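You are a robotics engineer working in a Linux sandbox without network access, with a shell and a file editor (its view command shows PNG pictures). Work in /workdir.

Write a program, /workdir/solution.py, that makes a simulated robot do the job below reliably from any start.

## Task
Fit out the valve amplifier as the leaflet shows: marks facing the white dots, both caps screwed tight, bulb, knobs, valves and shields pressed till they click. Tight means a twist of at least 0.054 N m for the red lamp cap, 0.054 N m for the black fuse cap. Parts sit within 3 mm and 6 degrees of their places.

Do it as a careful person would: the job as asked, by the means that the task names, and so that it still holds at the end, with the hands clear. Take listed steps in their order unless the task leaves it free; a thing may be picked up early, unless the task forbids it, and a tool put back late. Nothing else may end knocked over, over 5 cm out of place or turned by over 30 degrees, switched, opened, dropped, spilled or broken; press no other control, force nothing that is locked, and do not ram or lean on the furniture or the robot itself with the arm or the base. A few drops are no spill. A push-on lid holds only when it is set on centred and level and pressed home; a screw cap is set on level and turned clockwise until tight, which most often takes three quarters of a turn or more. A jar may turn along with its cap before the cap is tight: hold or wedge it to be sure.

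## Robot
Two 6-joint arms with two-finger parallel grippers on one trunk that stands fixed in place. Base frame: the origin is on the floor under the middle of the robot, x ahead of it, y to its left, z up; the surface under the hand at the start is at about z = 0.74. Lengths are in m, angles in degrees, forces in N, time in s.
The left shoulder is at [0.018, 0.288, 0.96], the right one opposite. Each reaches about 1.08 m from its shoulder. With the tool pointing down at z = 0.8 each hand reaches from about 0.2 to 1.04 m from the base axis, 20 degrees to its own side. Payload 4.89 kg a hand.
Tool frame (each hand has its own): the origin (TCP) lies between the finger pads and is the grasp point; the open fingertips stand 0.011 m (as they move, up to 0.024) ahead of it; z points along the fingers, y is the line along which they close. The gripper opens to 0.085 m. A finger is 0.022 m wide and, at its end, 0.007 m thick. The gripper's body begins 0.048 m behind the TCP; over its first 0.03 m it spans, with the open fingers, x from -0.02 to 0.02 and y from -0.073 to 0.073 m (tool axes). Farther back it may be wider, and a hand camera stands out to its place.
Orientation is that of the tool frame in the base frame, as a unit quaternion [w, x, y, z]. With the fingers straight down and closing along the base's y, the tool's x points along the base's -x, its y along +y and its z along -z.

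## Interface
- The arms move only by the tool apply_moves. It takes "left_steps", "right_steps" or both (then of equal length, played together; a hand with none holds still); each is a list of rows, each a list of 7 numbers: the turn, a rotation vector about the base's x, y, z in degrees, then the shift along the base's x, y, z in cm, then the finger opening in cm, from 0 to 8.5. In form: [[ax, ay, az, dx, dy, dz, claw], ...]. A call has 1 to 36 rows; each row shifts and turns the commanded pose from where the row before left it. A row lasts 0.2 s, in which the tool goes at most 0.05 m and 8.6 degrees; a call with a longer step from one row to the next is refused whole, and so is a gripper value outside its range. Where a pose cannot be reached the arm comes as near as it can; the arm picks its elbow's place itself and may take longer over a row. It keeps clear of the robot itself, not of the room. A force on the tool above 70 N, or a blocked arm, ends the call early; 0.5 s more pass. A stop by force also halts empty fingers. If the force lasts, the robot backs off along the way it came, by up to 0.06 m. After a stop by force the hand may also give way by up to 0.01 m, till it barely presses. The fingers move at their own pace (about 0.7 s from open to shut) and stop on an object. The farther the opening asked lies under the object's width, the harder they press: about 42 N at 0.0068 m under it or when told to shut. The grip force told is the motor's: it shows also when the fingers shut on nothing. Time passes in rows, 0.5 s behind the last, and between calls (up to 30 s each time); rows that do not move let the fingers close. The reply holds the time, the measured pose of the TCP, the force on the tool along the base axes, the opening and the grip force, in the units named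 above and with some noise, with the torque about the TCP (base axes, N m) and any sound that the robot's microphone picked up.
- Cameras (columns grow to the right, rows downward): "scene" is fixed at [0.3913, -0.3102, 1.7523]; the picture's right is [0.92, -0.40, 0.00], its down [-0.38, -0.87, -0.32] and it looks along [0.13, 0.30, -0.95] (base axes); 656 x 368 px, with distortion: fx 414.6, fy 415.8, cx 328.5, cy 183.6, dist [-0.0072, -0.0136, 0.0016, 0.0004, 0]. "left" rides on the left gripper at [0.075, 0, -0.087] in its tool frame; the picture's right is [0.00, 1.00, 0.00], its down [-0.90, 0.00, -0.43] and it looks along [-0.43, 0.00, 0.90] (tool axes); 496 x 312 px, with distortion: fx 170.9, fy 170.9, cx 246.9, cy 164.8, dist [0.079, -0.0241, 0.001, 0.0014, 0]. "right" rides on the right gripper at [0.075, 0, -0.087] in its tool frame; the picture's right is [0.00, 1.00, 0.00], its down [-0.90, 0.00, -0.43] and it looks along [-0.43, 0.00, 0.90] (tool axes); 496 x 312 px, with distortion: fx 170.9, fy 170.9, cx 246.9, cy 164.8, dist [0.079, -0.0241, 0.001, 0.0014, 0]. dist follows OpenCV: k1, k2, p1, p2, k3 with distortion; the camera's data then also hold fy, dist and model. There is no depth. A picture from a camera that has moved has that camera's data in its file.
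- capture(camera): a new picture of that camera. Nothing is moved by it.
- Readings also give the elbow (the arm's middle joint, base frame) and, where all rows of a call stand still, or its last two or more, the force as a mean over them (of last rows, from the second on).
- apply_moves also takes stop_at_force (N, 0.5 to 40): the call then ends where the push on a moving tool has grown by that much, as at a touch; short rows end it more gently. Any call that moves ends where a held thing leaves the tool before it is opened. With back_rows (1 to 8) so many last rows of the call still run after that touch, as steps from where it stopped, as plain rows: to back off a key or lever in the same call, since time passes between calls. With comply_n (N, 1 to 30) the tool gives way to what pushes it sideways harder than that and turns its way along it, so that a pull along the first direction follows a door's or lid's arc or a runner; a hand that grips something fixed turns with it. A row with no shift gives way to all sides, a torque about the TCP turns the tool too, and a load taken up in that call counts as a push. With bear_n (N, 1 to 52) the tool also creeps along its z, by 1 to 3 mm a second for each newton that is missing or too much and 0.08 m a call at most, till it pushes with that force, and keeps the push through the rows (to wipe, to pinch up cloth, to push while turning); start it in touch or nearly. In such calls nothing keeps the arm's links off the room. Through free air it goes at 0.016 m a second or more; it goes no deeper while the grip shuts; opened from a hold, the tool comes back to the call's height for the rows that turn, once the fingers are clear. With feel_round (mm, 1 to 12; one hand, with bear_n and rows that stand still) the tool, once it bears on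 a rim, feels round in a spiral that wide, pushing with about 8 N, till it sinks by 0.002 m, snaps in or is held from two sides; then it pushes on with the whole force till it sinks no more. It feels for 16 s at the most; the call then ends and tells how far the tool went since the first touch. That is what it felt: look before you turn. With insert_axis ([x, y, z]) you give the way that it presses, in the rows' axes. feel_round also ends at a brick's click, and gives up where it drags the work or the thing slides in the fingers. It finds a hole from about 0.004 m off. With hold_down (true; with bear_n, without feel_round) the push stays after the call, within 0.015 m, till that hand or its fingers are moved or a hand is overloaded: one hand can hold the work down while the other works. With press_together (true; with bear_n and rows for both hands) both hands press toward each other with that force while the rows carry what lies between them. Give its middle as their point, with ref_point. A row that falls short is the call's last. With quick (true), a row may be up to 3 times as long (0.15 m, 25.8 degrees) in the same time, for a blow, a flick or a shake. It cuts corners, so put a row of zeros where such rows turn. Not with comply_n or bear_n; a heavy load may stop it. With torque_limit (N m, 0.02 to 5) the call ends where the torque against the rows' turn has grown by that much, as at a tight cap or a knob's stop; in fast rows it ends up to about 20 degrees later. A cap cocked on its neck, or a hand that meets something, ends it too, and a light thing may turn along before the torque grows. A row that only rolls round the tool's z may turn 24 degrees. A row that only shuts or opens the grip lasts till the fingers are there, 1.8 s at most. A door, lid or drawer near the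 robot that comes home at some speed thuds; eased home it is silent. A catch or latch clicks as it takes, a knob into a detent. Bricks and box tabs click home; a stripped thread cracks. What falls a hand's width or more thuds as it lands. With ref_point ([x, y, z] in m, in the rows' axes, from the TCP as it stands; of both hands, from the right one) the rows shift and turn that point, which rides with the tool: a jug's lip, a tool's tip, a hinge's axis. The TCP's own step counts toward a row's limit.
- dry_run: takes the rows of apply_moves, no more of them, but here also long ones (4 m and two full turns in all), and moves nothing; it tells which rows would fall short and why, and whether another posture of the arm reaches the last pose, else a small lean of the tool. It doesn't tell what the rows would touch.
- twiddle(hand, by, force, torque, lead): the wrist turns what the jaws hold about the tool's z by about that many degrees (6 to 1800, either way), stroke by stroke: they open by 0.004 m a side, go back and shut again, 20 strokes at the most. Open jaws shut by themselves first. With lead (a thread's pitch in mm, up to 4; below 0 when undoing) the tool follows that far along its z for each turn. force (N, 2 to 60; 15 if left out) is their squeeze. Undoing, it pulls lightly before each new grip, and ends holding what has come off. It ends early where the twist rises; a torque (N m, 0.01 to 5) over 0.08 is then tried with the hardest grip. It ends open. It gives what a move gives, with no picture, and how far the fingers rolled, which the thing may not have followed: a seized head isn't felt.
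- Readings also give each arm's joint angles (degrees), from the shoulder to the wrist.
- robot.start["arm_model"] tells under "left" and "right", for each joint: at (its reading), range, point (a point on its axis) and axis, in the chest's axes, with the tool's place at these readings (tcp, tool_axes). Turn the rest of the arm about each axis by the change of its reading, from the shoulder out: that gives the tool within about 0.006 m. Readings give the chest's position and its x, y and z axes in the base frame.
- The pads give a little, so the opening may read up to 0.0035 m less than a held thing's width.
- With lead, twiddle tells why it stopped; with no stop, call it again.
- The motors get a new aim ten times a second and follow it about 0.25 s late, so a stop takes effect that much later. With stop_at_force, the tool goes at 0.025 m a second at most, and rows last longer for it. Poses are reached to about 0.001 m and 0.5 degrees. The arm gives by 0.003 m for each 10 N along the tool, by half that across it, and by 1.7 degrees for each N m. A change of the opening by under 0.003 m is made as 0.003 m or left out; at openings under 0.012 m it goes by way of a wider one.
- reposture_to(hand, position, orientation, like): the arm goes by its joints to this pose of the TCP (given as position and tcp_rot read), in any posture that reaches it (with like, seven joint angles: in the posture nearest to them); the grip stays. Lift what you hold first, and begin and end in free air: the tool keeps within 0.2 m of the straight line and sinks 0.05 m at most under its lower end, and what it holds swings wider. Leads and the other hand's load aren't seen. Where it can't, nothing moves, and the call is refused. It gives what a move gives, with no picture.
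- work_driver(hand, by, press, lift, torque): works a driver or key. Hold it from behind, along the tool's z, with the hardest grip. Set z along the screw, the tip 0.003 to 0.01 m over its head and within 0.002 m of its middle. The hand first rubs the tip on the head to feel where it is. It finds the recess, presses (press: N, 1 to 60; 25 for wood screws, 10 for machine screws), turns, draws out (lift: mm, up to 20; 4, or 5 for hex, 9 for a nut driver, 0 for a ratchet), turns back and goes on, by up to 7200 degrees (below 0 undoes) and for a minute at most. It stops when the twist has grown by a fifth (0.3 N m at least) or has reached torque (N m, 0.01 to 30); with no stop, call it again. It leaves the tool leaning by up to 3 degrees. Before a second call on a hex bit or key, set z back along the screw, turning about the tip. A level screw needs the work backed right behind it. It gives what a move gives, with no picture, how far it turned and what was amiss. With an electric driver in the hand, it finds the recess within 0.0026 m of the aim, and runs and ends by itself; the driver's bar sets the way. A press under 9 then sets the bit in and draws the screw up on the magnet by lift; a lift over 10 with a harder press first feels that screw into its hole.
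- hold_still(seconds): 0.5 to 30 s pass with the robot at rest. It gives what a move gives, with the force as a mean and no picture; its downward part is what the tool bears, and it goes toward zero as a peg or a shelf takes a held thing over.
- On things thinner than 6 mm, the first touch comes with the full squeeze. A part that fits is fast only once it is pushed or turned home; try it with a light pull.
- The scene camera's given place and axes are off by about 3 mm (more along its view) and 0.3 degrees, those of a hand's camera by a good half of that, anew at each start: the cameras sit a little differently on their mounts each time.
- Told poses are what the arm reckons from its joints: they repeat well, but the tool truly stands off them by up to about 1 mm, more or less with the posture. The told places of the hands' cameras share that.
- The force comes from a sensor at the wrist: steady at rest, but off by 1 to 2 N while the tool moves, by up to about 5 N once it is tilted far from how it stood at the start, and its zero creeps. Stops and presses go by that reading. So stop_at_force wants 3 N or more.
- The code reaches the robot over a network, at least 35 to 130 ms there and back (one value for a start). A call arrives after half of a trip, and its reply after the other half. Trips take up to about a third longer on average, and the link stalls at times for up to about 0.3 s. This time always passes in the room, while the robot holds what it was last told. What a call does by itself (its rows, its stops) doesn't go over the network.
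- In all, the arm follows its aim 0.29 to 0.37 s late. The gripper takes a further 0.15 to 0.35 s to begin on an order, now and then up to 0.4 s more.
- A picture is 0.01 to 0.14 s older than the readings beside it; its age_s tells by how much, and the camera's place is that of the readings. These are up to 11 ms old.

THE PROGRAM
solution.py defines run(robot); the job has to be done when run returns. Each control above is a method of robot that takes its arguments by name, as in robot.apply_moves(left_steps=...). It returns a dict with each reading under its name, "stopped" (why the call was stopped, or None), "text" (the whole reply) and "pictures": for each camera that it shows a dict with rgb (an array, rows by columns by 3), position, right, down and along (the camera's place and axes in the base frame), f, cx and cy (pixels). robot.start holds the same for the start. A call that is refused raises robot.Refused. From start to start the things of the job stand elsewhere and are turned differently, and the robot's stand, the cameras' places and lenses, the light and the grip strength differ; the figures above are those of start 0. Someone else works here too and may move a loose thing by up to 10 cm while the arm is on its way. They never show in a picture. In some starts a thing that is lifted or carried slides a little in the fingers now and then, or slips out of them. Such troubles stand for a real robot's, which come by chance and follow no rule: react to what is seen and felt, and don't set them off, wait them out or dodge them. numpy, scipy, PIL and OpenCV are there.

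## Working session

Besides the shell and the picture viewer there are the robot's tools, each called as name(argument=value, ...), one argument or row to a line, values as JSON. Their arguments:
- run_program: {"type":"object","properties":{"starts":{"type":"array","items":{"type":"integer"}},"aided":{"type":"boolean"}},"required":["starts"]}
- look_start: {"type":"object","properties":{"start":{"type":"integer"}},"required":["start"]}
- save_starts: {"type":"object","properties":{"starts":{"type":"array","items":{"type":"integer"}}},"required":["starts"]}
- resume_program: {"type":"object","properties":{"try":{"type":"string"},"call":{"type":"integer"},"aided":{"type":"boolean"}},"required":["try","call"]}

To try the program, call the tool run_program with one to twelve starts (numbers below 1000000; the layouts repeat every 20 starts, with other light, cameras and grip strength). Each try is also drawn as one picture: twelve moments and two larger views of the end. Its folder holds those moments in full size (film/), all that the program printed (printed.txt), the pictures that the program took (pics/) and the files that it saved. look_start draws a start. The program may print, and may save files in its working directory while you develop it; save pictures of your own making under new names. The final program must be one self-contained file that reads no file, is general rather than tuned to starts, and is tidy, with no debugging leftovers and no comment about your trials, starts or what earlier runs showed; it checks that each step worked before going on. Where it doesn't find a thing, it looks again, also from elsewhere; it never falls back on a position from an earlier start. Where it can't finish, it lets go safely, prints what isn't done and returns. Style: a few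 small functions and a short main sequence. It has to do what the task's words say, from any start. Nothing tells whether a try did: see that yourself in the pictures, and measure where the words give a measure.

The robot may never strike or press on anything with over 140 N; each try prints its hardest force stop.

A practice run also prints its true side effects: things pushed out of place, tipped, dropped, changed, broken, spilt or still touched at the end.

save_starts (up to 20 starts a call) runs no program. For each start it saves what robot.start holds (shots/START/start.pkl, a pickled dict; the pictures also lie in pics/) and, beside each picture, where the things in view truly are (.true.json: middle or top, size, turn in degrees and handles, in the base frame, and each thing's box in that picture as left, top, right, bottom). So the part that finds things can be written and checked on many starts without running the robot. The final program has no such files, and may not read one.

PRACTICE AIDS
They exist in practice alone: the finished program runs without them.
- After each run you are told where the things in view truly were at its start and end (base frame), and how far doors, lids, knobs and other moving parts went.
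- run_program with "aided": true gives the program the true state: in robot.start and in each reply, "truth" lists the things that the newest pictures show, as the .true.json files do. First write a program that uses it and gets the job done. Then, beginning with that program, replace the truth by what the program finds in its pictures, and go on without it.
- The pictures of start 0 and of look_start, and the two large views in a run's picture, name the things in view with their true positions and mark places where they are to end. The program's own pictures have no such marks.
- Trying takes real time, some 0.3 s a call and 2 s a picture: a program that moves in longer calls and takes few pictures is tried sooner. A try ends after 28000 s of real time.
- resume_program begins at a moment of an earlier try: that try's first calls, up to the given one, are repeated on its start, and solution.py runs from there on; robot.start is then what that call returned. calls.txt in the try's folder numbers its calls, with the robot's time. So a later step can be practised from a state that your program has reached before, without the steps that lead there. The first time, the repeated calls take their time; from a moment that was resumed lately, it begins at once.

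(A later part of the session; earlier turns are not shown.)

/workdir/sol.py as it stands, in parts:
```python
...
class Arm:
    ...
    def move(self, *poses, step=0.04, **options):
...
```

```bash
cd /workdir && grep -v '^  #' runs/015_start8/log.txt | grep -v '^DONE' | cut -c1-230
```

```text
CAL left [ 0.6454  0.1094 -0.0787] [1.5 0.1 2.8] [-0.21 -0.17  0.06]
CAL right [0.6474 0.11   0.0495] [ 1.  -0.4 -2.6] [ 0.01  0.12 -0.25]
INSPECT 1 fuse [ 0.681 -0.179] h0 fit0.65 wood -> fuse [ 0.681 -0.178] h0 fit0.95 wood err[ 2.  -0.2] yaw-92.0
SURVEY 18 weak: ['power valve [0.711 0.467] h325 fit0.72']
FIT 0 fuse call 52 t 137.5
PICK right fuse [ 0.681 -0.178] h0 fit0.95 wood yaw22 tilt0 open21.2
HELD fuse 6.5 [-0.4  0.  44.4]
SET fuse r in12.0
SAYS fuse: the arm was stopped on its way call 63
INSPECT 2 cream knob [ 0.542 -0.126] h351 fit0.69 -> cream knob [ 0.544 -0.126] h-43 fit0.89 err[1.2 0.9] yaw-133.0 markerr -0
INSPECT 3 fuse [ 0.681 -0.178] h0 fit0.65 wood -> fuse [ 0.681 -0.178] h0 fit0.95 wood err[ 1.7 -0.4] yaw-80.0
SURVEY 18 weak: ['power valve [0.711 0.467] h325 fit0.70']
PICK right fuse [ 0.681 -0.178] h0 fit0.95 wood yaw22 tilt0 open21.2
HELD fuse 6.1 [ 0.2  0.  44.2]
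SET fuse r in12.0 free[ 0.4  0.1 -0.2]T(0,0,-0,0)
TIPS fuse touch -1.0 
FIT 1 bulb call 113 t 290.4
INSPECT 4 bulb [ 0.77  -0.006] h299 fit0.94 -> bulb [ 0.772 -0.006] h-61 fit0.93 err[1.5 0.5] yaw39.0
PICK right bulb [ 0.772 -0.006] h-61 fit0.93 yaw29 tilt14 open35.0
HELD bulb 27.0 [ 5.8 13.5 24.4]
LAY bulb
INSPECT 5 bulb [0.502 0.012] h180 fit0.93 -> bulb [0.502 0.013] h-179 fit0.92 err[ 2.1 -0.4] yaw-80.0
PICK right bulb [0.502 0.013] h-179 fit0.92 yaw-179 tilt45 open25.0
HELD bulb 10.3 [ 4.8  0.  35.1]
SET bulb r in7.0 free[-0.4  0.5 -0.4]T(0,0,1,2)
TIPS bulb touch 0.5 
TIPS bulb bear15 -1.0 *
FIT 2 fuse cap call 166 t 399.1
INSPECT 6 fuse cap [ 0.536 -0.198] h155 fit0.91 -> fuse cap [ 0.535 -0.199] h155 fit0.89
PICK right fuse cap [ 0.535 -0.199] h155 fit0.89 yaw155 tilt45 open33.0
HELD fuse cap 19.8 [ 8.2  0.  32. ]
SET fuse cap r in7.0 touch[-0.7  0.2  1.4]
TIPS fuse cap touch -0.6 
FIT 3 lamp cap call 205 t 560.1
INSPECT 7 lamp cap [ 0.46  -0.162] h107 fit0.94 -> lamp cap [ 0.46  -0.162] h107 fit0.93 err[ 2.  -0.1] yaw-163.0
PICK right lamp cap [ 0.46  -0.162] h107 fit0.93 yaw107 tilt45 open36.0
HELD lamp cap 19.8 [14.2  0.  34.1]
SET lamp cap r in5.2 touch[-0.3  0.2  3.5]T(0,0,4,0)
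TIPS lamp cap touch -0.0 
FIT 4 cream knob call 234 t 708.9
INSPECT 8 cream knob [ 0.544 -0.126] h351 fit0.89 -> cream knob [ 0.545 -0.126] h-44 fit0.89 err[1.5 1.1] yaw-133.0 markerr -1
PICK right cream knob [ 0.545 -0.126] h-44 fit0.89 yaw-21 tilt0 open33.3
HELD cream knob 18.2 [-0.3 -0.  30.5]
SET cream knob r in6.3 touch[-0.4  0.2 10.1]T(0,0,10,0) bear10[-0.5  0.   1.3]T(0,0,1,1)
MARK 9 0.2 1.0
FIT 5 cream knob call 254 t 744.7
INSPECT 10 cream knob [ 0.463 -0.084] h351 fit0.80 -> cream knob [ 0.465 -0.084] h-74 fit0.90 err[1.  1.7] yaw-163.0 markerr -1
PICK right cream knob [ 0.465 -0.084] h-74 fit0.90 yaw-51 tilt0 open33.3
HELD cream knob 18.2 [ 0.2  0.  30.8]
SET cream knob r in6.3 touch[-1.   0.1  9.6]T(0,0,10,0) bear10[-1.   0.4  1. ]T(0,0,1,1)
MARK 11 -0.1 0.0
FIT 6 black knob call 275 t 782.8
INSPECT 12 black knob [0.511 0.162] h351 fit0.89 -> black knob [0.514 0.161] h-148 fit0.90 err[-0.5 -0.4] yaw122.0 markerr 0
PICK left black knob [0.514 0.161] h-148 fit0.90 yaw10 tilt0 open33.3
HELD black knob 18.2 [-0.3  0.  30.2]
SET black knob l in6.3 touch[1.  0.  8.9]T(0,0,9,1) bear10[1.1 0.1 1.1]T(0,0,1,1)
MARK 13 -5.2 -1.0
MARK 14 0.3 5.0
FIT 7 black knob call 297 t 829.8
INSPECT 15 black knob [ 0.461 -0.042] h351 fit0.85 -> black knob [ 0.461 -0.04 ] h-174 fit0.91 err[ 2.  -0.5] yaw95.0 markerr 1
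PICK right black knob [ 0.461 -0.04 ] h-174 fit0.91 yaw-16 tilt0 open33.3
HELD black knob 18.2 [-0.4  0.  30.1]
SET black knob r in6.3 touch[ 0.2  0.1 11.8]T(2,-1,12,0) bear10[ 0.3  0.1 11.8]T(2,-1,12,0) feel10[-2.1  0.7  1.1]T(0,0,1,1)
MARK 16 -4.1 -1.0
MARK 17 -1.4 4.0
FIT 8 black knob call 317 t 879.9
INSPECT 18 black knob [0.773 0.099] h351 fit0.75 -> black knob [0.772 0.102] h167 fit0.91 err[-0.5  0.5] yaw76.0 markerr 1
PICK left black knob [0.772 0.102] h167 fit0.91 yaw9 tilt8 open33.3
HELD black knob 18.2 [-0.7 -0.  30.6]
SET black knob l in6.3 touch[ 0.7  0.1 11.1]T(-1,-1,11,0) bear10[ 0.9  0.1 10.8]T(-1,-1,11,0) feel10[1.9 0.6 1.3]T(0,0,1,1)
MARK 19 2.5 0.0
MARK 20 -0.7 -3.0
FIT 9 small valve call 343 t 935.0
INSPECT 21 small valve [0.776 0.379] h55 fit0.86 -> small valve [0.777 0.379] h53 fit0.85 err[0.9 0. ] yaw55.0
PICK left small valve [0.777 0.379] h53 fit0.85 yaw53 tilt45 open34.8
HELD small valve 20.9 [20.7  0.  41.7]
SET small valve l in4.3 touch[0.4 4.2 7.6]*T(0,3,6,0) touch[0.7 0.5 6.3]T(0,0,6,1) bear17[0.6 0.8 2.7]T(0,0,3,1)
TIPS small valve touch 4.6 
TIPS small valve bear15 3.1 
TIPS small valve bear22 0.7 *
FIT 10 small valve call 369 t 989.3
INSPECT 22 small valve [0.44  0.328] h327 fit0.85 -> small valve [0.44  0.329] h145 fit0.83 err[ 0.5 -0.5] yaw146.0
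PICK left small valve [0.44  0.329] h145 fit0.83 yaw145 tilt0 open34.8
HELD small valve 20.9 [13.8  0.  14.3]
LAY small valve
INSPECT 23 small valve [0.476 0.006] h180 fit0.83 -> small valve [0.476 0.014] h179 fit0.84 err[-0.1  0.5] yaw90.0
PICK left small valve [0.476 0.014] h179 fit0.84 yaw179 tilt38 open34.8
HELD small valve 20.9 [22.8  0.  38.3]
SET small valve l in4.3 touch[0.1 3.9 7.3]*T(-1,3,6,1) touch[1. 1. 7.]T(0,0,7,0) bear17[1.3 0.8 2.7]T(0,0,3,1)
TIPS small valve touch 4.6 
TIPS small valve bear15 3.2 
TIPS small valve bear22 2.5 
TIPS small valve bear30 0.5 *
FIT 11 small valve call 414 t 1094.1
INSPECT 24 small valve [0.543 0.443] h155 fit0.84 -> small valve [0.541 0.445] h155 fit0.83 err[-0.9  0.8] yaw155.0
PICK left small valve [0.541 0.445] h155 fit0.83 yaw155 tilt0 open34.8
HELD small valve 20.9 [13.9  0.  14.2]
LAY small valve
INSPECT 25 small valve [0.476 0.006] h180 fit0.83 -> small valve [0.479 0.007] h179 fit0.82 err[ 0.4 -0.1] yaw90.0
PICK left small valve [0.479 0.007] h179 fit0.82 yaw179 tilt38 open34.8
HELD small valve 20.9 [22.7  0.  38.6]
SET small valve l in4.3 touch[-0.3  3.2  6.7]*T(-1,3,6,1) touch[0.6 0.9 7. ]T(0,-0,7,1) bear17[0.8 0.9 2.6]T(-1,-0,3,1)
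TIPS small valve touch 4.6 
TIPS small valve bear15 3.1 
TIPS small valve bear22 0.7 *
FIT 12 shield call 461 t 1201.3
INSPECT 26 shield [ 0.733 -0.097] h65 fit0.89 -> shield [ 0.734 -0.102] h67 fit0.88 err[-0.4 -0.2] yaw-10.0
PICK right shield [ 0.734 -0.102] h67 fit0.88 yaw67 tilt0 open42.6
HELD shield 28.9 [29.7 -0.  10.1]
LAY shield
INSPECT 27 shield [0.476 0.006] h180 fit0.88 -> shield [0.479 0.008] h179 fit0.89 err[3.7 2. ] yaw90.0
PICK right shield [0.479 0.008] h179 fit0.89 yaw179 tilt38 open42.6
HELD shield 28.9 [30.1  0.  39.6]
SET shield r in4.5 free[-0.4  0.2 -1.1]T(0,0,2,0)
TIPS shield touch 0.7 
TIPS shield bear15 0.3 
TIPS shield bear22 -0.8 *
FIT 13 shield call 513 t 1326.0
INSPECT 28 shield [0.491 0.097] h69 fit0.88 -> shield [0.489 0.095] h71 fit0.90 err[-2.2  0.2] yaw174.0
PICK left shield [0.489 0.095] h71 fit0.90 yaw71 tilt0 open42.6
HELD shield 28.9 [29.8  0.  10. ]
LAY shield
INSPECT 29 shield [0.492 0.11 ] h180 fit0.90 -> shield [0.492 0.106] h-179 fit0.89 err[-0.1 -0.4] yaw-90.0
PICK left shield [0.492 0.106] h-179 fit0.89 yaw-179 tilt38 open42.6
HELD shield 29.3 [34.5  0.  41.3]
SET shield l in4.5 touch[ 0.2 -0.3 55.7]T(-1,-1,54,180)
SAYS shield: the shield is the wrong way round call 552
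LAY shield
INSPECT 30 shield [0.492 0.11 ] h90 fit0.89 -> shield [0.49  0.109] h89 fit0.91 err[-2.3 -2. ] yaw0.0
PICK left shield [0.49  0.109] h89 fit0.91 yaw89 tilt38 open42.6
HELD shield 28.5 [34.1 -0.  42.2]
SET shield l in4.5 touch[0.4 0.3 0. ]T(0,0,1,0)
TIPS shield touch 1.1 
TIPS shield bear15 0.3 
TIPS shield bear22 -0.6 *
FIT 14 shield call 583 t 1497.7
INSPECT 31 shield [ 0.603 -0.121] h81 fit0.86 -> shield [ 0.6   -0.123] h81 fit0.88 err[-0.   2.2] yaw-175.0
PICK right shield [ 0.6   -0.123] h81 fit0.88 yaw81 tilt0 open42.6
HELD shield 28.9 [29.7 -0.  10.3]
LAY shield
INSPECT 32 shield [0.492 0.11 ] h180 fit0.88 -> shield [0.496 0.103] h-179 fit0.91 err[ 2.7 -0.1] yaw-90.0
PICK right shield [0.496 0.103] h-179 fit0.91 yaw-179 tilt45 open42.6
SAYS shield: the shield is not in the fingers call 609
SURVEY 4 weak: ['power valve [0.711 0.467] h325 fit0.72']
INSPECT 33 shield [0.482 0.121] h3 fit0.92 -> shield [0.481 0.123] h-177 fit0.90 err[-1.1  0.6] yaw93.0
PICK left shield [0.481 0.123] h-177 fit0.90 yaw-177 tilt38 open42.6
HELD shield 28.9 [31.6 -0.  39.3]
SET shield l in4.5 touch[-0.6 -0.1 56.5]T(-1,-1,54,177)
SAYS shield: the shield is the wrong way round call 653
LAY shield
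INSPECT 34 shield [0.492 0.11 ] h90 fit0.90 -> shield [0.485 0.108] h91 fit0.90 err[-2.1 -2.2] yaw-179.0
PICK left shield [0.485 0.108] h91 fit0.90 yaw91 tilt38 open42.6
HELD shield 28.5 [30.9  0.  39.5]
SET shield l in4.5 touch[-0.1  0.4  3.6]T(-1,-0,6,1)
TIPS shield touch 0.8 
TIPS shield bear15 0.3 
TIPS shield bear22 -0.5 *
FIT 15 rectifier call 696 t 1756.4
INSPECT 35 rectifier [0.486 0.223] h187 fit0.91 -> rectifier [0.487 0.223] h-175 fit0.90 err[6.1 1.1] yaw6.0
PICK right rectifier [0.487 0.223] h-175 fit0.90 yaw-175 tilt45 open46.6
HELD rectifier 32.7 [45.3  0.  57.2]
SET rectifier r in9.4 touch[0.  3.5 7.4]*T(1,3,13,0) touch[-0.3  0.8 11.7]T(0,-0,12,0) bear9[-0.4  0.7  8.8]T(0,-0,9,0)
STRIPE 36 None [(-180.0, 0)]
STRIPE 37 180.1 [(-90.0, 1)]
STRIPE 38 179.1 [(-90.0, 1)]
STRIPE 39 -179.7 [(-89.0, 1)]
TIPS rectifier bear15 -23.4 
TIPS rectifier bear22 -25.0 
TIPS rectifier bear30 -28.5 *
FIT 16 power valve call 740 t 1850.4
INSPECT 40 power valve [0.467 0.383] h213 fit0.79 -> power valve [0.467 0.384] h-145 fit0.77 err[2.2 1.2] yaw130.0
PICK right power valve [0.467 0.384] h-145 fit0.77 yaw-145 tilt45 open46.0
SAYS power valve: the power valve is not in the fingers call 754
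INSPECT 41 power valve [0.711 0.467] h325 fit0.72 -> 
INSPECT 42 power valve [0.708 0.484] h63 fit0.57 -> 
INSPECT 43 power valve [0.733 0.465] h57 fit0.55 -> power valve [0.731 0.466] h45 fit0.59
PICK left power valve [0.731 0.466] h45 fit0.59 yaw45 tilt38 open40.0
SAYS power valve: the power valve is not in the fingers call 765
INSPECT 44 power valve [0.697 0.488] h85 fit0.56 -> 
INSPECT 45 power valve [0.731 0.46 ] h57 fit0.57 -> power valve [0.729 0.462] h45 fit0.60
PICK left power valve [0.729 0.462] h45 fit0.60 yaw45 tilt25 open46.0
SAYS power valve: the power valve is not in the fingers call 781
INSPECT 46 power valve [0.686 0.473] h233 fit0.56 -> 
INSPECT 47 power valve [0.707 0.462] h327 fit0.74 -> 
INSPECT 48 power valve [0.687 0.473] h247 fit0.56 -> 
INSPECT 49 power valve [0.707 0.462] h329 fit0.73 -> 
INSPECT 50 power valve [0.729 0.462] h57 fit0.56 -> power valve [0.728 0.462] h45 fit0.59
PICK left power valve [0.728 0.462] h45 fit0.59 yaw45 tilt25 open46.0
SAYS power valve: the power valve is not in the fingers call 800
INSPECT 51 power valve [0.687 0.474] h239 fit0.56 -> 
INSPECT 52 power valve [0.707 0.461] h329 fit0.74 -> 
INSPECT 53 power valve [0.706 0.478] h67 fit0.56 -> 
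INSPECT 54 power valve [0.73  0.461] h57 fit0.56 -> power valve [0.729 0.462] h45 fit0.59
ROLL power valve [0.729 0.462] h45 fit0.59
TIPS power valve touch -101.8 *
INSPECT 55 power valve [0.738 0.452] h45 fit0.59 -> 
INSPECT 56 power valve [0.72  0.456] h329 fit0.67 -> power valve [0.716 0.458] h-33 fit0.77 err[-0.9  1.1] yaw68.0
PICK left power valve [0.716 0.458] h-33 fit0.77 yaw-33 tilt38 open46.0
HELD power valve 28.5 [47.1 -0.  48.3]
SET power valve l in9.4 touch[ 0.   4.4 13.7]*T(-1,4,13,0) touch[0.4 0.4 9.5]T(-1,-0,10,1) bear9[0.3 0.3 7.2]T(-1,-0,8,1)
STRIPE 57 None [(11.0, 1)]
STRIPE 58 None [(101.0, 1)]
STRIPE 59 None [(-168.0, 1)]
SAYS power valve: the power valve is not in its socket call 869
FAILED power valve
FIT 17 power valve call 869 t 2124.3
INSPECT 60 power valve [0.559 0.318] h0 fit0.65 wood -> 
INSPECT 61 power valve [0.619 0.318] h0 fit0.65 wood -> 
INSPECT 62 power valve [0.679 0.318] h0 fit0.65 wood -> 
SURVEY 1 weak: []
INSPECT 63 power valve [0.47  0.366] h215 fit0.83 -> power valve [0.471 0.367] h-143 fit0.80 err[2.  0.7] yaw-55.0
PICK right power valve [0.471 0.367] h-143 fit0.80 yaw-143 tilt45 open46.0
HELD power valve 28.5 [42.5  0.  54.6]
SET power valve r in9.4 free[0.5 3.8 4.5]*T(17,3,8,28)
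SAYS power valve: the power valve has slid in the fingers call 922
LAY power valve
INSPECT 64 power valve [0.492 0.11 ] h135 fit0.80 -> power valve [0.492 0.112] h135 fit0.77 err[ 2.1 -1.1] yaw-136.0
PICK right power valve [0.492 0.112] h135 fit0.77 yaw135 tilt45 open46.0
HELD power valve 28.5 [42.8  0.  53.7]
SET power valve r in9.4 touch[ 0.5  3.6 11.7]*T(2,3,13,0) touch[-0.4  0.2 11.3]T(0,0,11,1) bear9[-0.5  0.3  9. ]T(0,0,9,0)
STRIPE 65 None [(123.0, 0)]
STRIPE 66 None [(-147.0, 1)]
STRIPE 67 211.0 [(-57.0, 2)]
STRIPE 68 178.1 [(-88.0, 2)]
STRIPE 69 181.6 [(-86.0, 1)]
TIPS power valve bear15 -23.8 
TIPS power valve bear22 -25.4 
TIPS power valve bear30 -28.9 *
SAYS Not done: power valve call 978
```

```bash
cd /workdir && f=runs/015_start8/log.txt; grep -E '^  #(5[5-9]|6[0-3]) ' $f | cut -c1-260; echo; grep -E '^  #(60[1-9]) ' $f | cut -c1-260; echo;  grep -E '^  #(74[6-9]|75[0-4]) ' $f | cut -c1-260; echo; grep -E '^  #(8[3-6][0-9]) ' $f | cut -c1-200; echo; grep -E '^  #(9[01][0-9]|92[0-2]) ' $f | tail -14| cut -c1-260
```

```text
  #55 R 9 {'stop_at_force': 6} t 146.8 [0.6815, -0.1783, 0.7942] F [0.2, 0.0, 0.9] w 0.0209 0.1 
  #56 R 1  t 147.8 [0.6808, -0.1788, 0.7892] F [-0.2, 0.2, 1.2] w 0.0209 0.0 
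  #57 R 1  t 148.8 [0.681, -0.1773, 0.7893] F [-0.4, 0.0, 0.7] w 0.0209 0.1 
  #58 R 1  t 149.8 [0.6809, -0.1777, 0.7894] F [-0.3, 0.0, 0.7] w 0.0209 0.0 
  #59 R 1  t 150.8 [0.6808, -0.1789, 0.7895] F [0.1, 0.1, 0.1] w 0.0209 0.0 
  #60 R 1  t 151.8 [0.6808, -0.1788, 0.7894] F [0.2, -0.4, 0.3] w 0.0209 0.0 
  #61 R 2  t 153.6 [0.6808, -0.1788, 0.7894] F [0.2, 0.1, 0.4] w 0.0065 35.7 
  #62 R 4  t 155.2 [0.6813, -0.1783, 0.8195] F [-0.4, 0.7, -0.6] w 0.0065 35.3 
  #63 R 10  t 157.2 [0.6473, -0.1193, 0.8688] F [0.0, 0.3, 0.6] w 0.0 29.6 row5 the held thing left the tool

  #601 R 1  t 1548.0 [0.4743, 0.1027, 0.8106] F [-1.3, 0.2, 0.9] w 0.0426 0.1 
  #602 R 9 {'stop_at_force': 6} t 1550.6 [0.4744, 0.103, 0.7687] F [-1.3, 0.0, 1.1] w 0.0426 0.1 
  #603 R 1  t 1551.6 [0.4736, 0.1022, 0.7655] F [-1.5, 0.2, 1.4] w 0.0426 0.0 
  #604 R 1  t 1552.6 [0.4749, 0.1019, 0.7655] F [-2.2, -0.2, 1.0] w 0.0426 0.1 
  #605 R 1  t 1553.6 [0.4744, 0.1028, 0.7657] F [-2.1, -0.3, 1.5] w 0.0426 0.1 
  #606 R 1  t 1554.6 [0.4744, 0.1028, 0.7657] F [-2.0, -0.1, 0.8] w 0.0426 0.2 
  #607 R 1  t 1555.6 [0.4745, 0.1025, 0.7646] F [-2.0, 0.1, 1.1] w 0.0426 0.0 
  #608 R 2  t 1558.1 [0.4745, 0.1026, 0.7647] F [-1.2, -0.4, 1.1] w 0.0289 35.6 
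  #609 R 4  t 1560.0 [0.4744, 0.1027, 0.7946] F [-1.1, -0.2, 0.9] w 0.0209 0.2 row4 the held thing left the tool

  #746 R 1  t 1876.2 [0.4447, 0.3679, 0.8101] F [-2.0, -0.4, 0.7] w 0.0464 0.2 
  #747 R 1  t 1877.2 [0.4447, 0.3679, 0.81] F [-1.7, -0.4, 0.7] w 0.0464 0.2 
  #748 R 1  t 1878.2 [0.4436, 0.3682, 0.8108] F [-1.1, -0.4, -0.1] w 0.0464 0.1 
  #749 R 1  t 1879.2 [0.4435, 0.3683, 0.8107] F [-0.9, -0.4, 0.0] w 0.0464 0.0 
  #750 R 9 {'stop_at_force': 6} t 1881.8 [0.4441, 0.3675, 0.7692] F [-0.9, 0.1, 0.6] w 0.0464 0.0 
  #751 R 1  t 1882.8 [0.4434, 0.3681, 0.7651] F [-0.9, 0.4, 0.5] w 0.0464 0.0 
  #752 R 1  t 1883.8 [0.4435, 0.368, 0.7653] F [-1.0, 0.4, 0.8] w 0.0464 0.1 
  #753 R 2  t 1886.3 [0.4435, 0.3681, 0.7653] F [-1.1, 0.3, 0.8] w 0.0293 35.6 
  #754 R 4  t 1888.1 [0.4434, 0.3679, 0.7953] F [-1.0, 0.5, 0.2] w 0.0179 0.1 row4 the held thing left the tool

  #830 L 1  t 2057.3 [0.6341, 0.0378, 0.8756] F [-1.0, -1.7, -0.4] w 0.0285 28.8 
  #831 L 1  t 2058.3 [0.6342, 0.0382, 0.8754] F [-1.1, -1.6, -0.4] w 0.0285 28.5 
  #832 L 19 {'stop_at_force': 4} t 2061.0 [0.6339, 0.0392, 0.8676] F [-0.8, -1.7, 0.8] w 0.0285 29.0 row11 FSTOP
  #833 L 5 {'bear_n': 9} t 2062.8 [0.634, 0.0391, 0.8654] F [0.2, -2.2, 5.6] w 0.0285 28.8 
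  #834 L 2  t 2064.9 [0.634, 0.0391, 0.8654] F [-1.3, -2.4, 0.2] w 0.0365 0.0 
  #835 L 3  t 2066.3 [0.6334, 0.0388, 0.9028] F [-1.1, -1.8, -0.5] w 0.0365 0.0 
  #836 L 14  t 2069.9 [0.6456, 0.0388, 0.9058] F [0.2, -0.6, 0.1] w 0.0365 0.2 
  #837 L 1  t 2070.9 [0.6456, 0.0389, 0.9059] F [0.3, -0.4, 0.3] w 0.0365 0.1 
  #838 L 1  t 2071.9 [0.6456, 0.0389, 0.9059] F [0.0, -0.6, 0.3] w 0.0365 0.0 
  #839 L 1  t 2072.9 [0.6454, 0.0374, 0.9059] F [0.0, -0.5, 0.1] w 0.0365 0.1 
  #840 L 1  t 2073.9 [0.6448, 0.0383, 0.9059] F [0.0, -0.6, -0.4] w 0.0365 0.1 
  #841 L 7 {'stop_at_force': 6} t 2076.1 [0.6455, 0.0386, 0.8764] F [0.2, -0.8, -0.1] w 0.0365 0.1 
  #842 L 1  t 2077.1 [0.6457, 0.0384, 0.8755] F [0.3, -0.5, -0.4] w 0.0365 0.1 
  #843 L 1  t 2078.1 [0.6457, 0.0384, 0.8755] F [0.3, -0.6, -0.2] w 0.0365 0.0 
  #844 L 1  t 2079.1 [0.6449, 0.0382, 0.8762] F [0.1, -0.2, -0.2] w 0.0365 0.0 
  #845 L 1  t 2080.1 [0.6451, 0.0383, 0.8761] F [0.1, 0.0, -0.1] w 0.0365 0.0 
  #846 L 2  t 2081.9 [0.6451, 0.0383, 0.8762] F [0.1, 0.0, -0.3] w 0.0285 32.1 
  #847 pic left
  #848 L 6  t 2084.3 [0.6458, 0.0379, 0.8763] F [1.9, -0.9, -0.3] w 0.0285 32.3 
  #849 L 2  t 2085.9 [0.6454, 0.0389, 0.8753] F [0.5, -0.7, -0.3] w 0.0365 0.0 
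  #850 L 12  t 2089.1 [0.6452, 0.0378, 0.877] F [0.3, -0.4, -0.4] w 0.0365 0.1 
  #851 L 2  t 2091.6 [0.6452, 0.0378, 0.877] F [0.3, -0.3, -0.4] w 0.0285 36.4 
  #852 L 6  t 2093.7 [0.6461, 0.0375, 0.8771] F [3.6, -1.8, 1.7] w 0.0285 36.0 
  #853 L 2  t 2094.9 [0.646, 0.0374, 0.8771] F [3.1, -1.5, 1.7] w 0.0285 36.4 
  #854 pic left
  #855 L 7  t 2097.2 [0.6466, 0.0388, 0.8771] F [4.5, -0.7, 2.9] w 0.0285 35.8 
  #856 L 2  t 2099.2 [0.6466, 0.0387, 0.877] F [-0.2, -0.1, -0.2] w 0.0365 0.0 
  #857 L 13  t 2102.7 [0.6433, 0.0391, 0.8742] F [-0.2, -0.5, -0.2] w 0.0365 0.1 
  #858 L 2  t 2105.1 [0.6433, 0.039, 0.8743] F [-0.2, -0.5, 0.0] w 0.0285 35.5 
  #859 L 7  t 2107.3 [0.6443, 0.0379, 0.8771] F [-4.9, 0.0, 1.2] w 0.0285 35.7 
  #860 L 2  t 2108.5 [0.6444, 0.0379, 0.8771] F [-4.7, 0.0, 1.1] w 0.0285 36.0 
  #861 pic left
  #862 L 7  t 2110.9 [0.6454, 0.0375, 0.8767] F [-2.8, -3.7, 2.2] w 0.0285 36.2 
  #863 L 2  t 2112.9 [0.6454, 0.0375, 0.8768] F [-0.1, -0.2, -0.3] w 0.0365 0.1 
  #864 L 13  t 2116.3 [0.6461, 0.04, 0.8744] F [-0.1, -0.4, -0.3] w 0.0365 0.1 
  #865 L 2  t 2117.9 [0.646, 0.04, 0.8745] F [-0.3, -0.4, -0.4] w 0.0213 0.0 
  #866 L 7  t 2120.1 [0.6455, 0.0394, 0.8755] F [0.2, -0.3, 0.2] w 0.0213 0.1 
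  #867 L 2  t 2121.3 [0.6455, 0.0394, 0.8756] F [0.2, -0.2, 0.1] w 0.0213 0.1 
  #868 L 2  t 2122.9 [0.6458, 0.0389, 0.8756] F [-0.2, -0.5, -0.5] w 0.0293 0.0 
  #869 L 3  t 2124.3 [0.6454, 0.0386, 0.9156] F [-0.2, -0.4, -1.0] w 0.0293 0.1 

  #909 R 1  t 2215.3 [0.4479, 0.3499, 0.8097] F [-0.6, 0.3, -0.2] w 0.0464 0.0 
  #910 R 9 {'stop_at_force': 6} t 2217.9 [0.4495, 0.3497, 0.7694] F [-0.3, -0.2, 0.2] w 0.0464 0.0 
  #911 R 1  t 2218.9 [0.4476, 0.3498, 0.7652] F [-1.2, 0.5, -0.2] w 0.0464 0.0 
  #912 R 1  t 2219.9 [0.4477, 0.3497, 0.7653] F [-0.9, 0.3, -0.2] w 0.0464 0.0 
  #913 R 1  t 2220.9 [0.4489, 0.3494, 0.7652] F [-1.0, 0.5, 0.1] w 0.0464 0.1 
  #914 R 1  t 2221.9 [0.4488, 0.3495, 0.7654] F [-1.2, 0.6, 0.0] w 0.0464 0.2 
  #915 R 2  t 2224.2 [0.4487, 0.3495, 0.7653] F [-0.9, 0.4, 0.7] w 0.0285 32.3 
  #916 R 4  t 2225.8 [0.4489, 0.3496, 0.7952] F [-1.3, 0.5, -1.4] w 0.0285 32.4 
  #917 R 36  t 2233.9 [0.4624, 0.1048, 0.9022] F [0.0, 1.0, 0.8] w 0.0285 32.7 
  #918 R 36  t 2241.9 [0.4779, -0.1505, 0.902] F [-0.3, 0.8, 0.2] w 0.0285 33.5 
  #919 R 29  t 2248.5 [0.6341, 0.0899, 0.8888] F [-1.5, 1.6, 0.4] w 0.0289 32.9 
  #920 R 1  t 2249.5 [0.6372, 0.0938, 0.8758] F [-1.7, 0.1, 0.5] w 0.0289 33.2 
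  #921 R 12 {'stop_at_force': 4} t 2252.7 [0.6373, 0.0936, 0.8632] F [-1.2, 0.4, 0.4] w 0.0289 33.3 
  #922 R 1  t 2253.7 [0.6373, 0.0939, 0.8674] F [-1.4, 0.6, 0.1] w 0.0289 33.7 
```

```bash
cd /workdir && f=runs/015_start2/log.txt; grep -E '^  #(39[0-9]|4[0-2][0-9]|430) ' $f | cut -c1-200; ls runs/015_start2 | head -20; ls runs/015_start2/film
```

```text
  #390 R 1  t 1061.3 [0.5809, 0.0416, 0.8461] F [0.6, -1.1, -0.5] w 0.0204 36.8 
  #391 R 12 {'stop_at_force': 4} t 1063.7 [0.5812, 0.0416, 0.8407] F [1.1, -0.9, 0.7] w 0.0204 36.5 row9 FSTOP
  #392 R 1  t 1064.7 [0.5811, 0.0416, 0.8442] F [1.1, -1.5, -0.2] w 0.0204 36.9 
  #393 R 1  t 1065.6 [0.5813, 0.0374, 0.8456] F [1.1, -0.6, -0.4] w 0.0204 36.1 
  #394 R 13 {'stop_at_force': 4} t 1067.8 [0.5815, 0.0376, 0.8415] F [1.1, -0.9, 0.4] w 0.0204 37.0 row8 FSTOP
  #395 R 5 {'bear_n': 17} t 1069.6 [0.5807, 0.0383, 0.8368] F [-1.6, -1.4, 14.7] w 0.0204 36.5 
  #396 R 2  t 1071.6 [0.5806, 0.0383, 0.8368] F [0.9, -1.2, 0.4] w 0.0284 0.0 
  #397 R 3  t 1073.0 [0.582, 0.0375, 0.8699] F [1.1, -1.1, -1.3] w 0.0284 0.1 
  #398 R 11  t 1076.0 [0.5962, 0.0371, 0.9069] F [0.2, -0.3, 0.4] w 0.0 25.8 
  #399 R 1  t 1076.9 [0.5966, 0.0377, 0.9076] F [0.3, -0.3, 0.3] w 0.0 25.8 
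  #400 R 1  t 1077.9 [0.5967, 0.0376, 0.9077] F [-0.1, -0.5, 0.2] w 0.0 26.7 
  #401 R 7 {'stop_at_force': 6} t 1080.0 [0.597, 0.0377, 0.8772] F [-0.1, -0.8, 1.1] w 0.0 26.6 
  #402 R 1  t 1081.0 [0.597, 0.0377, 0.8772] F [-0.1, -0.8, 1.3] w 0.0 26.7 
  #403 R 1  t 1082.0 [0.597, 0.0377, 0.8772] F [-0.1, -1.0, 1.7] w 0.0 26.2 
  #404 R 1  t 1082.9 [0.5972, 0.0367, 0.8783] F [0.4, -1.1, 0.7] w 0.0 26.4 
  #405 R 1  t 1083.9 [0.5972, 0.0368, 0.8782] F [0.3, -0.8, 0.7] w 0.0 26.4 
  #406 R 16 {'stop_at_force': 4} t 1086.4 [0.5976, 0.0368, 0.8724] F [0.7, -0.6, 1.7] w 0.0 26.9 row9 FSTOP
  #407 R 5 {'bear_n': 15} t 1088.1 [0.5989, 0.0378, 0.8713] F [1.7, -1.1, 14.3] w 0.0 26.7 
  #408 R 5 {'bear_n': 22} t 1089.9 [0.5994, 0.0379, 0.8707] F [3.3, -1.6, 21.6] w 0.0 27.2 
  #409 R 5 {'bear_n': 30} t 1091.6 [0.6006, 0.0379, 0.8702] F [3.9, -1.2, 29.0] w 0.0 26.3 
  #410 R 1  t 1092.6 [0.5968, 0.0368, 0.8746] F [0.4, -0.5, 0.4] w 0.0 26.7 
  #411 R 5  t 1094.5 [0.5969, 0.0375, 0.9081] F [-0.2, -0.7, 0.4] w 0.0 26.0 
  #412 R 1  t 1095.4 [0.5969, 0.0376, 0.908] F [-0.5, -0.6, 0.3] w 0.0 26.3 
  #413 R 1  t 1096.4 [0.5971, 0.0374, 0.9069] F [-0.3, -0.3, 0.3] w 0.0 26.2 
  #414 R 1  t 1097.3 [0.5971, 0.0374, 0.9069] F [0.0, -0.3, 0.3] w 0.0 26.6 
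  #415 R 1  t 1098.3 [0.5972, 0.0374, 0.9081] F [0.0, -0.4, 0.5] w 0.0 26.7 
  #416 R 7 {'stop_at_force': 6} t 1100.5 [0.5968, 0.0375, 0.8768] F [0.3, 0.5, 0.9] w 0.0 26.0 
  #417 R 1  t 1101.4 [0.597, 0.0374, 0.8779] F [0.3, 0.2, 1.1] w 0.0 26.4 
  #418 R 16 {'stop_at_force': 4} t 1103.9 [0.5971, 0.0374, 0.872] F [1.0, -0.4, 2.1] w 0.0 26.7 row9 FSTOP
  #419 R 5 {'bear_n': 15} t 1105.7 [0.599, 0.0374, 0.8716] F [1.9, -1.0, 14.8] w 0.0 26.7 
  #420 R 5 {'bear_n': 22} t 1107.4 [0.6001, 0.0376, 0.8709] F [3.5, -2.0, 22.2] w 0.0 27.0 
  #421 R 5 {'bear_n': 30} t 1109.2 [0.601, 0.037, 0.8703] F [5.6, -2.4, 29.7] w 0.0 26.6 
  #422 R 1  t 1110.1 [0.5973, 0.0375, 0.8749] F [1.1, -0.7, -0.1] w 0.0 26.5 
  #423 R 5  t 1112.0 [0.5966, 0.0367, 0.9083] F [0.4, 0.1, 0.2] w 0.0 26.3 
  #424 R 1  t 1113.0 [0.5968, 0.0367, 0.907] F [0.5, -0.1, 0.4] w 0.0 26.0 
  #425 R 1  t 1113.9 [0.5974, 0.0376, 0.9072] F [0.4, -0.2, 0.3] w 0.0 25.8 
  #426 R 1  t 1114.9 [0.5972, 0.0375, 0.9082] F [0.4, -0.2, 0.3] w 0.0 25.7 
  #427 R 1  t 1115.8 [0.5975, 0.0376, 0.9072] F [0.6, -0.4, 0.3] w 0.0 26.3 
  #428 R 6 {'stop_at_force': 6} t 1117.8 [0.596, 0.0362, 0.8778] F [1.0, -0.1, 1.2] w 0.0 26.2 
  #429 R 1  t 1118.8 [0.5969, 0.0371, 0.8778] F [0.0, -0.2, 1.1] w 0.0 25.8 
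  #430 R 16 {'stop_at_force': 4} t 1122.7 [0.5967, 0.0371, 0.8617] F [0.3, 0.1, 0.9] w 0.0 26.6 
calls.txt
film
film.png
insp_001.pkl
insp_002.pkl
insp_003.pkl
insp_004.pkl
insp_005.pkl
insp_006.pkl
insp_007.pkl
insp_008.pkl
insp_009.pkl
insp_010.pkl
insp_011.pkl
insp_012.pkl
insp_013.pkl
insp_015.pkl
insp_018.pkl
insp_022.pkl
insp_025.pkl
00_0s.png
01_52s.png
02_89s.png
03_191s.png
04_322s.png
05_521s.png
06_862s.png
07_1131s.png
08_1402s.png
09_1738s.png
10_2052s.png
11_2474s.png
```

```bash
cd /workdir
cat ins.py; cat e4.py; cat e1.py; cat sv.py; cat mont.py
```

```text
from sv import *
K={k.kind.name:k.kind for k in SEATS}
def lv(f):
    d=pickle.load(open(f,'rb')); pic,pose,op,at,axes=d['view']
    v=View(pic,Pose(*pose),op,np.zeros(6),None); v.at,v.axes=at,axes; d['v']=v
    d['parts']=[Part(K[p[0]],*p[1:]) for p in d.get('parts',[])]; return d
def crop(v,p,res=.0004,m=.012):
    a=np.arange(-p.kind.length/2-m,p.kind.length/2+m,res); c=np.arange(-p.kind.radius-.006,p.kind.radius+.006,res)
    P=p.middle+a[None,:,None]*level(p.heading)+c[:,None,None]*level(p.heading+90)
    im=cv2.remap(v.rgb,v.project(P).astype(np.float32),None,cv2.INTER_CUBIC); return (im*110/np.median(im[[0,1,-2,-1]])).clip(0,255)
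def sheet(ims,cols,f='v/a.png'):
    h,w=max(i.shape[0] for i in ims),max(i.shape[1] for i in ims)
    ims=[np.pad(i,((0,h+2-i.shape[0]),(0,w+2-i.shape[1]),(0,0))) for i in ims]
    while len(ims)%cols: ims.append(ims[0]*0)
    save(f,np.vstack([np.hstack(ims[i:i+cols]) for i in range(0,len(ims),cols)]))
if __name__=='__main__':
    ims=[]
    for f in sorted(glob.glob(sys.argv[1]+'/insp*.pkl')):
        d=lv(f)
        for p in d['parts']:
            if p.kind.name in sys.argv[2].split(','):
                im=np.ascontiguousarray(crop(d['v'],p)); cv2.putText(im,f.split('start')[1].replace('/insp_',':')[:-4]+f' h{p.heading:.0f}',(2,10),0,.35,(255,255,0),1); ims.append(im)
    sheet(ims[:int(sys.argv[4]) if len(sys.argv)>4 else 99],int(sys.argv[3]))
from e1 import *
def loadb(s):
    amp,plan,parts,cl=pickle.load(open(f'data/b{s}.pkl','rb')); b=Bench(R); b.amp=amp; b.plan=plan; b.leaflet=cl
    K={k.kind.name:k.kind for k in SEATS}; b.parts=[p._replace(kind=K[p.kind.name]) for p in parts]; b.map_clutter()
    for a in b.arms: a.amp=amp
    return b
def why(b,part):
    ob=Obstacles(b.heights(part),.002); out=[]
    for arm in b.arms:
        for pose,width,span in ways_to_shift(part)[:2]:
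            P=Pose(*map(np.array,zip(pose)))
            boxes=gripper_boxes(round(span+.008,3))
            r=[((lambda q:(q[:,2]-ob.near[cell(q)]).min())(pose.at+x@pose.axes.T)) for x in boxes]
            L,ok=arm.links(P); l=(L[0,:,2]-ob.far[cell(L[0])]-.065)
            out.append(f'   {arm.side} yaw{pose.yaw:.0f} reach{ok[0]} links{l.min():.3f}@{l.argmin()} boxes{np.round(np.array(r)*1e3).astype(int)}')
    return '\n'.join(out)
if __name__=='__main__':
  for s in (1,4,8,19):
    b=loadb(s)
    for p in b.parts:
        if not find_grasp(b,p,TIGHT):
            d=p.middle-b.amp.point(0,0)
            print(s,p.kind.name,p.middle[:2].round(3),'uv',d[:2].round(3),round(p.heading),round(p.fit,2)); print(why(b,p))
from sv import *
import time
from multiprocessing import Pool
cv2.setNumThreads(1)
NAMES={'mains fuse':FUSE,'rectifier valve':RECTIFIER,'power valve':POWER,'small valve':SMALL,'valve shield':SHIELD,'red lamp cap':LAMP_CAP,'black fuse cap':FUSE_CAP,'pilot bulb':BULB,'black amplifier knob':BLACK_KNOB,'cream amplifier knob':CREAM_KNOB}
class R: start={}
def show(t):
    g=t[...,0]+t[...,3]-.33*(t[...,1]+t[...,2]); return 110*np.exp(np.stack([g+t[...,1],g,g+t[...,2]],-1))-12
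def draw(b,sc=1):
    im=cv2.resize(show(b.plan.tones),None,fx=sc,fy=sc,interpolation=cv2.INTER_CUBIC).clip(0,255).astype(np.uint8)
    h=cv2.resize(b.clutter,None,fx=sc,fy=sc,interpolation=cv2.INTER_NEAREST)
    for lv,c in ((.75,(0,255,255)),(.79,(255,0,255))): cv2.drawContours(im,cv2.findContours((h>lv).astype(np.uint8),cv2.RETR_LIST,cv2.CHAIN_APPROX_NONE)[0],-1,c,1)
    px=lambda p:(((p[...,1::-1]-ORIGIN[::-1])/CELL+.5)*sc-.5).round().astype(np.int32)
    for p in b.parts:
        cv2.polylines(im,[cv2.convexHull(px(np.concatenate(p.solids())))],True,(0,255,0) if p.fit>.62 else (255,0,0),1); cv2.circle(im,tuple(px(p.point(0)).tolist()),2,(255,255,0),-1)
    c=px(b.amp.point(0,0)); return im[max(0,c[1]-int(150*sc)):c[1]+int(155*sc),c[0]-int(200*sc):c[0]+int(230*sc)][::-1,::-1].copy()
def one(s):
    amp,vs,T=load(f'data/{s}.pkl'); b=Bench(R); b.amp=amp; t0=time.time()
    b.loaded=[SEATS[0]]; b.leaflet=find_leaflet(vs,amp)
    b.take_in(vs,amp.point(0,0),.5); msg=f'{s} {time.time()-t0:.0f}s n={len(b.parts)}'; errs=[]
    for t in T:
        k=NAMES.get(t['name'])
        if k and k is not FUSE:
            ps=[p for p in b.parts if p.kind is k and p.distance(t['centre'])<.008]
            if not ps: msg+=f' MISSED {k.name}'
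            else: errs.append((k.name,*(ps[0].middle-t['centre'])[:2]*1e3,ps[0].fit))
    w=min(b.parts,key=lambda p:p.fit); msg+=f' weakest {w.kind.name} {w.fit:.2f}'
    pickle.dump((amp,b.plan,b.parts,b.leaflet),open(f'data/b{s}.pkl','wb'))
    im=draw(b,1.25); cv2.putText(im,str(s),(5,25),0,1,(255,255,0),2)
    return msg,errs,im
if __name__=='__main__':
    Rs=Pool(2).map(one,range(20))
    for r in Rs: print(r[0])
    E=[e for r in Rs for e in r[1]]
    for n in dict.fromkeys(e[0] for e in E):
        a=np.array([e[1:] for e in E if e[0]==n]); print(n,a.mean(0).round(2),a.std(0).round(2),a[:,2].min().round(2))
    ims=[r[2] for r in Rs]; ims=[cv2.resize(i,ims[0].shape[1::-1]) for i in ims]
    save('v/a.png',np.vstack([np.hstack([ims[k] for k in row]) for row in ((0,2,3),(5,6,7),(10,13,14),(17,18,19))]))
import pickle,sys,glob,numpy as np,cv2
from sol import *
def load(f):
    d=pickle.load(open(f,'rb')); vs=[]
    for pic,pose,op,at,axes in d['views']:
        v=View(pic,Pose(*pose),op,np.zeros(6),None); v.at,v.axes=at,axes; vs.append(v)
    return Frame(*d['amp']),vs,d['truth']
def save(f,rgb): cv2.imwrite(f,np.ascontiguousarray(np.clip(rgb,0,255)[...,::-1]).astype(np.uint8))
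def mosaic(amp,vs,z=.75,res=.001):
    u=np.arange(.3,-.3,-res); v=np.arange(.55,-.55,-res); P=amp.point(u[:,None],v,z)
    out=np.zeros(P.shape,np.float32); best=np.full(P.shape[:2],9.)
    for w in vs:
        rgb,free=w.sample(P,w.rgb,w.free); d=np.linalg.norm((P-w.at)[...,:2],axis=-1)+(free<.99)*9
        m=d<best; out[m]=rgb[m]; best[m]=d[m]
    return out
if __name__=='__main__':
    amp,vs,T=load(sys.argv[1]); save('v/a.png',mosaic(amp,vs,res=.0008))
    ims=[(w.rgb*(1+(1-w.free[...,None])*np.array([1.5,0,0])))[::-1,::-1] for w in vs]
    while len(ims)%3: ims.append(ims[0]*0)
    save('v/b.png',np.vstack([np.hstack(ims[i:i+3]) for i in range(0,len(ims),3)]))
import sys,cv2,numpy as np
# mont.py out scale cols rot180 files...
out,s,cols,rot=sys.argv[1],float(sys.argv[2]),int(sys.argv[3]),int(sys.argv[4])
ims=[]
for f in sys.argv[5:]:
    im=cv2.imread(f)
    if rot: im=im[::-1,::-1]
    im=cv2.resize(im,None,fx=s,fy=s,interpolation=cv2.INTER_CUBIC)
    cv2.putText(im,f.split('/')[-1],(4,14),0,0.5,(0,255,255),1)
    ims.append(im)
H=max(i.shape[0] for i in ims);W=max(i.shape[1] for i in ims)
ims=[cv2.copyMakeBorder(i,0,H-i.shape[0],0,W-i.shape[1],0) for i in ims]
while len(ims)%cols: ims.append(ims[0]*0)
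cv2.imwrite(out,np.vstack([np.hstack(ims[j:j+cols]) for j in range(0,len(ims),cols)]))
```

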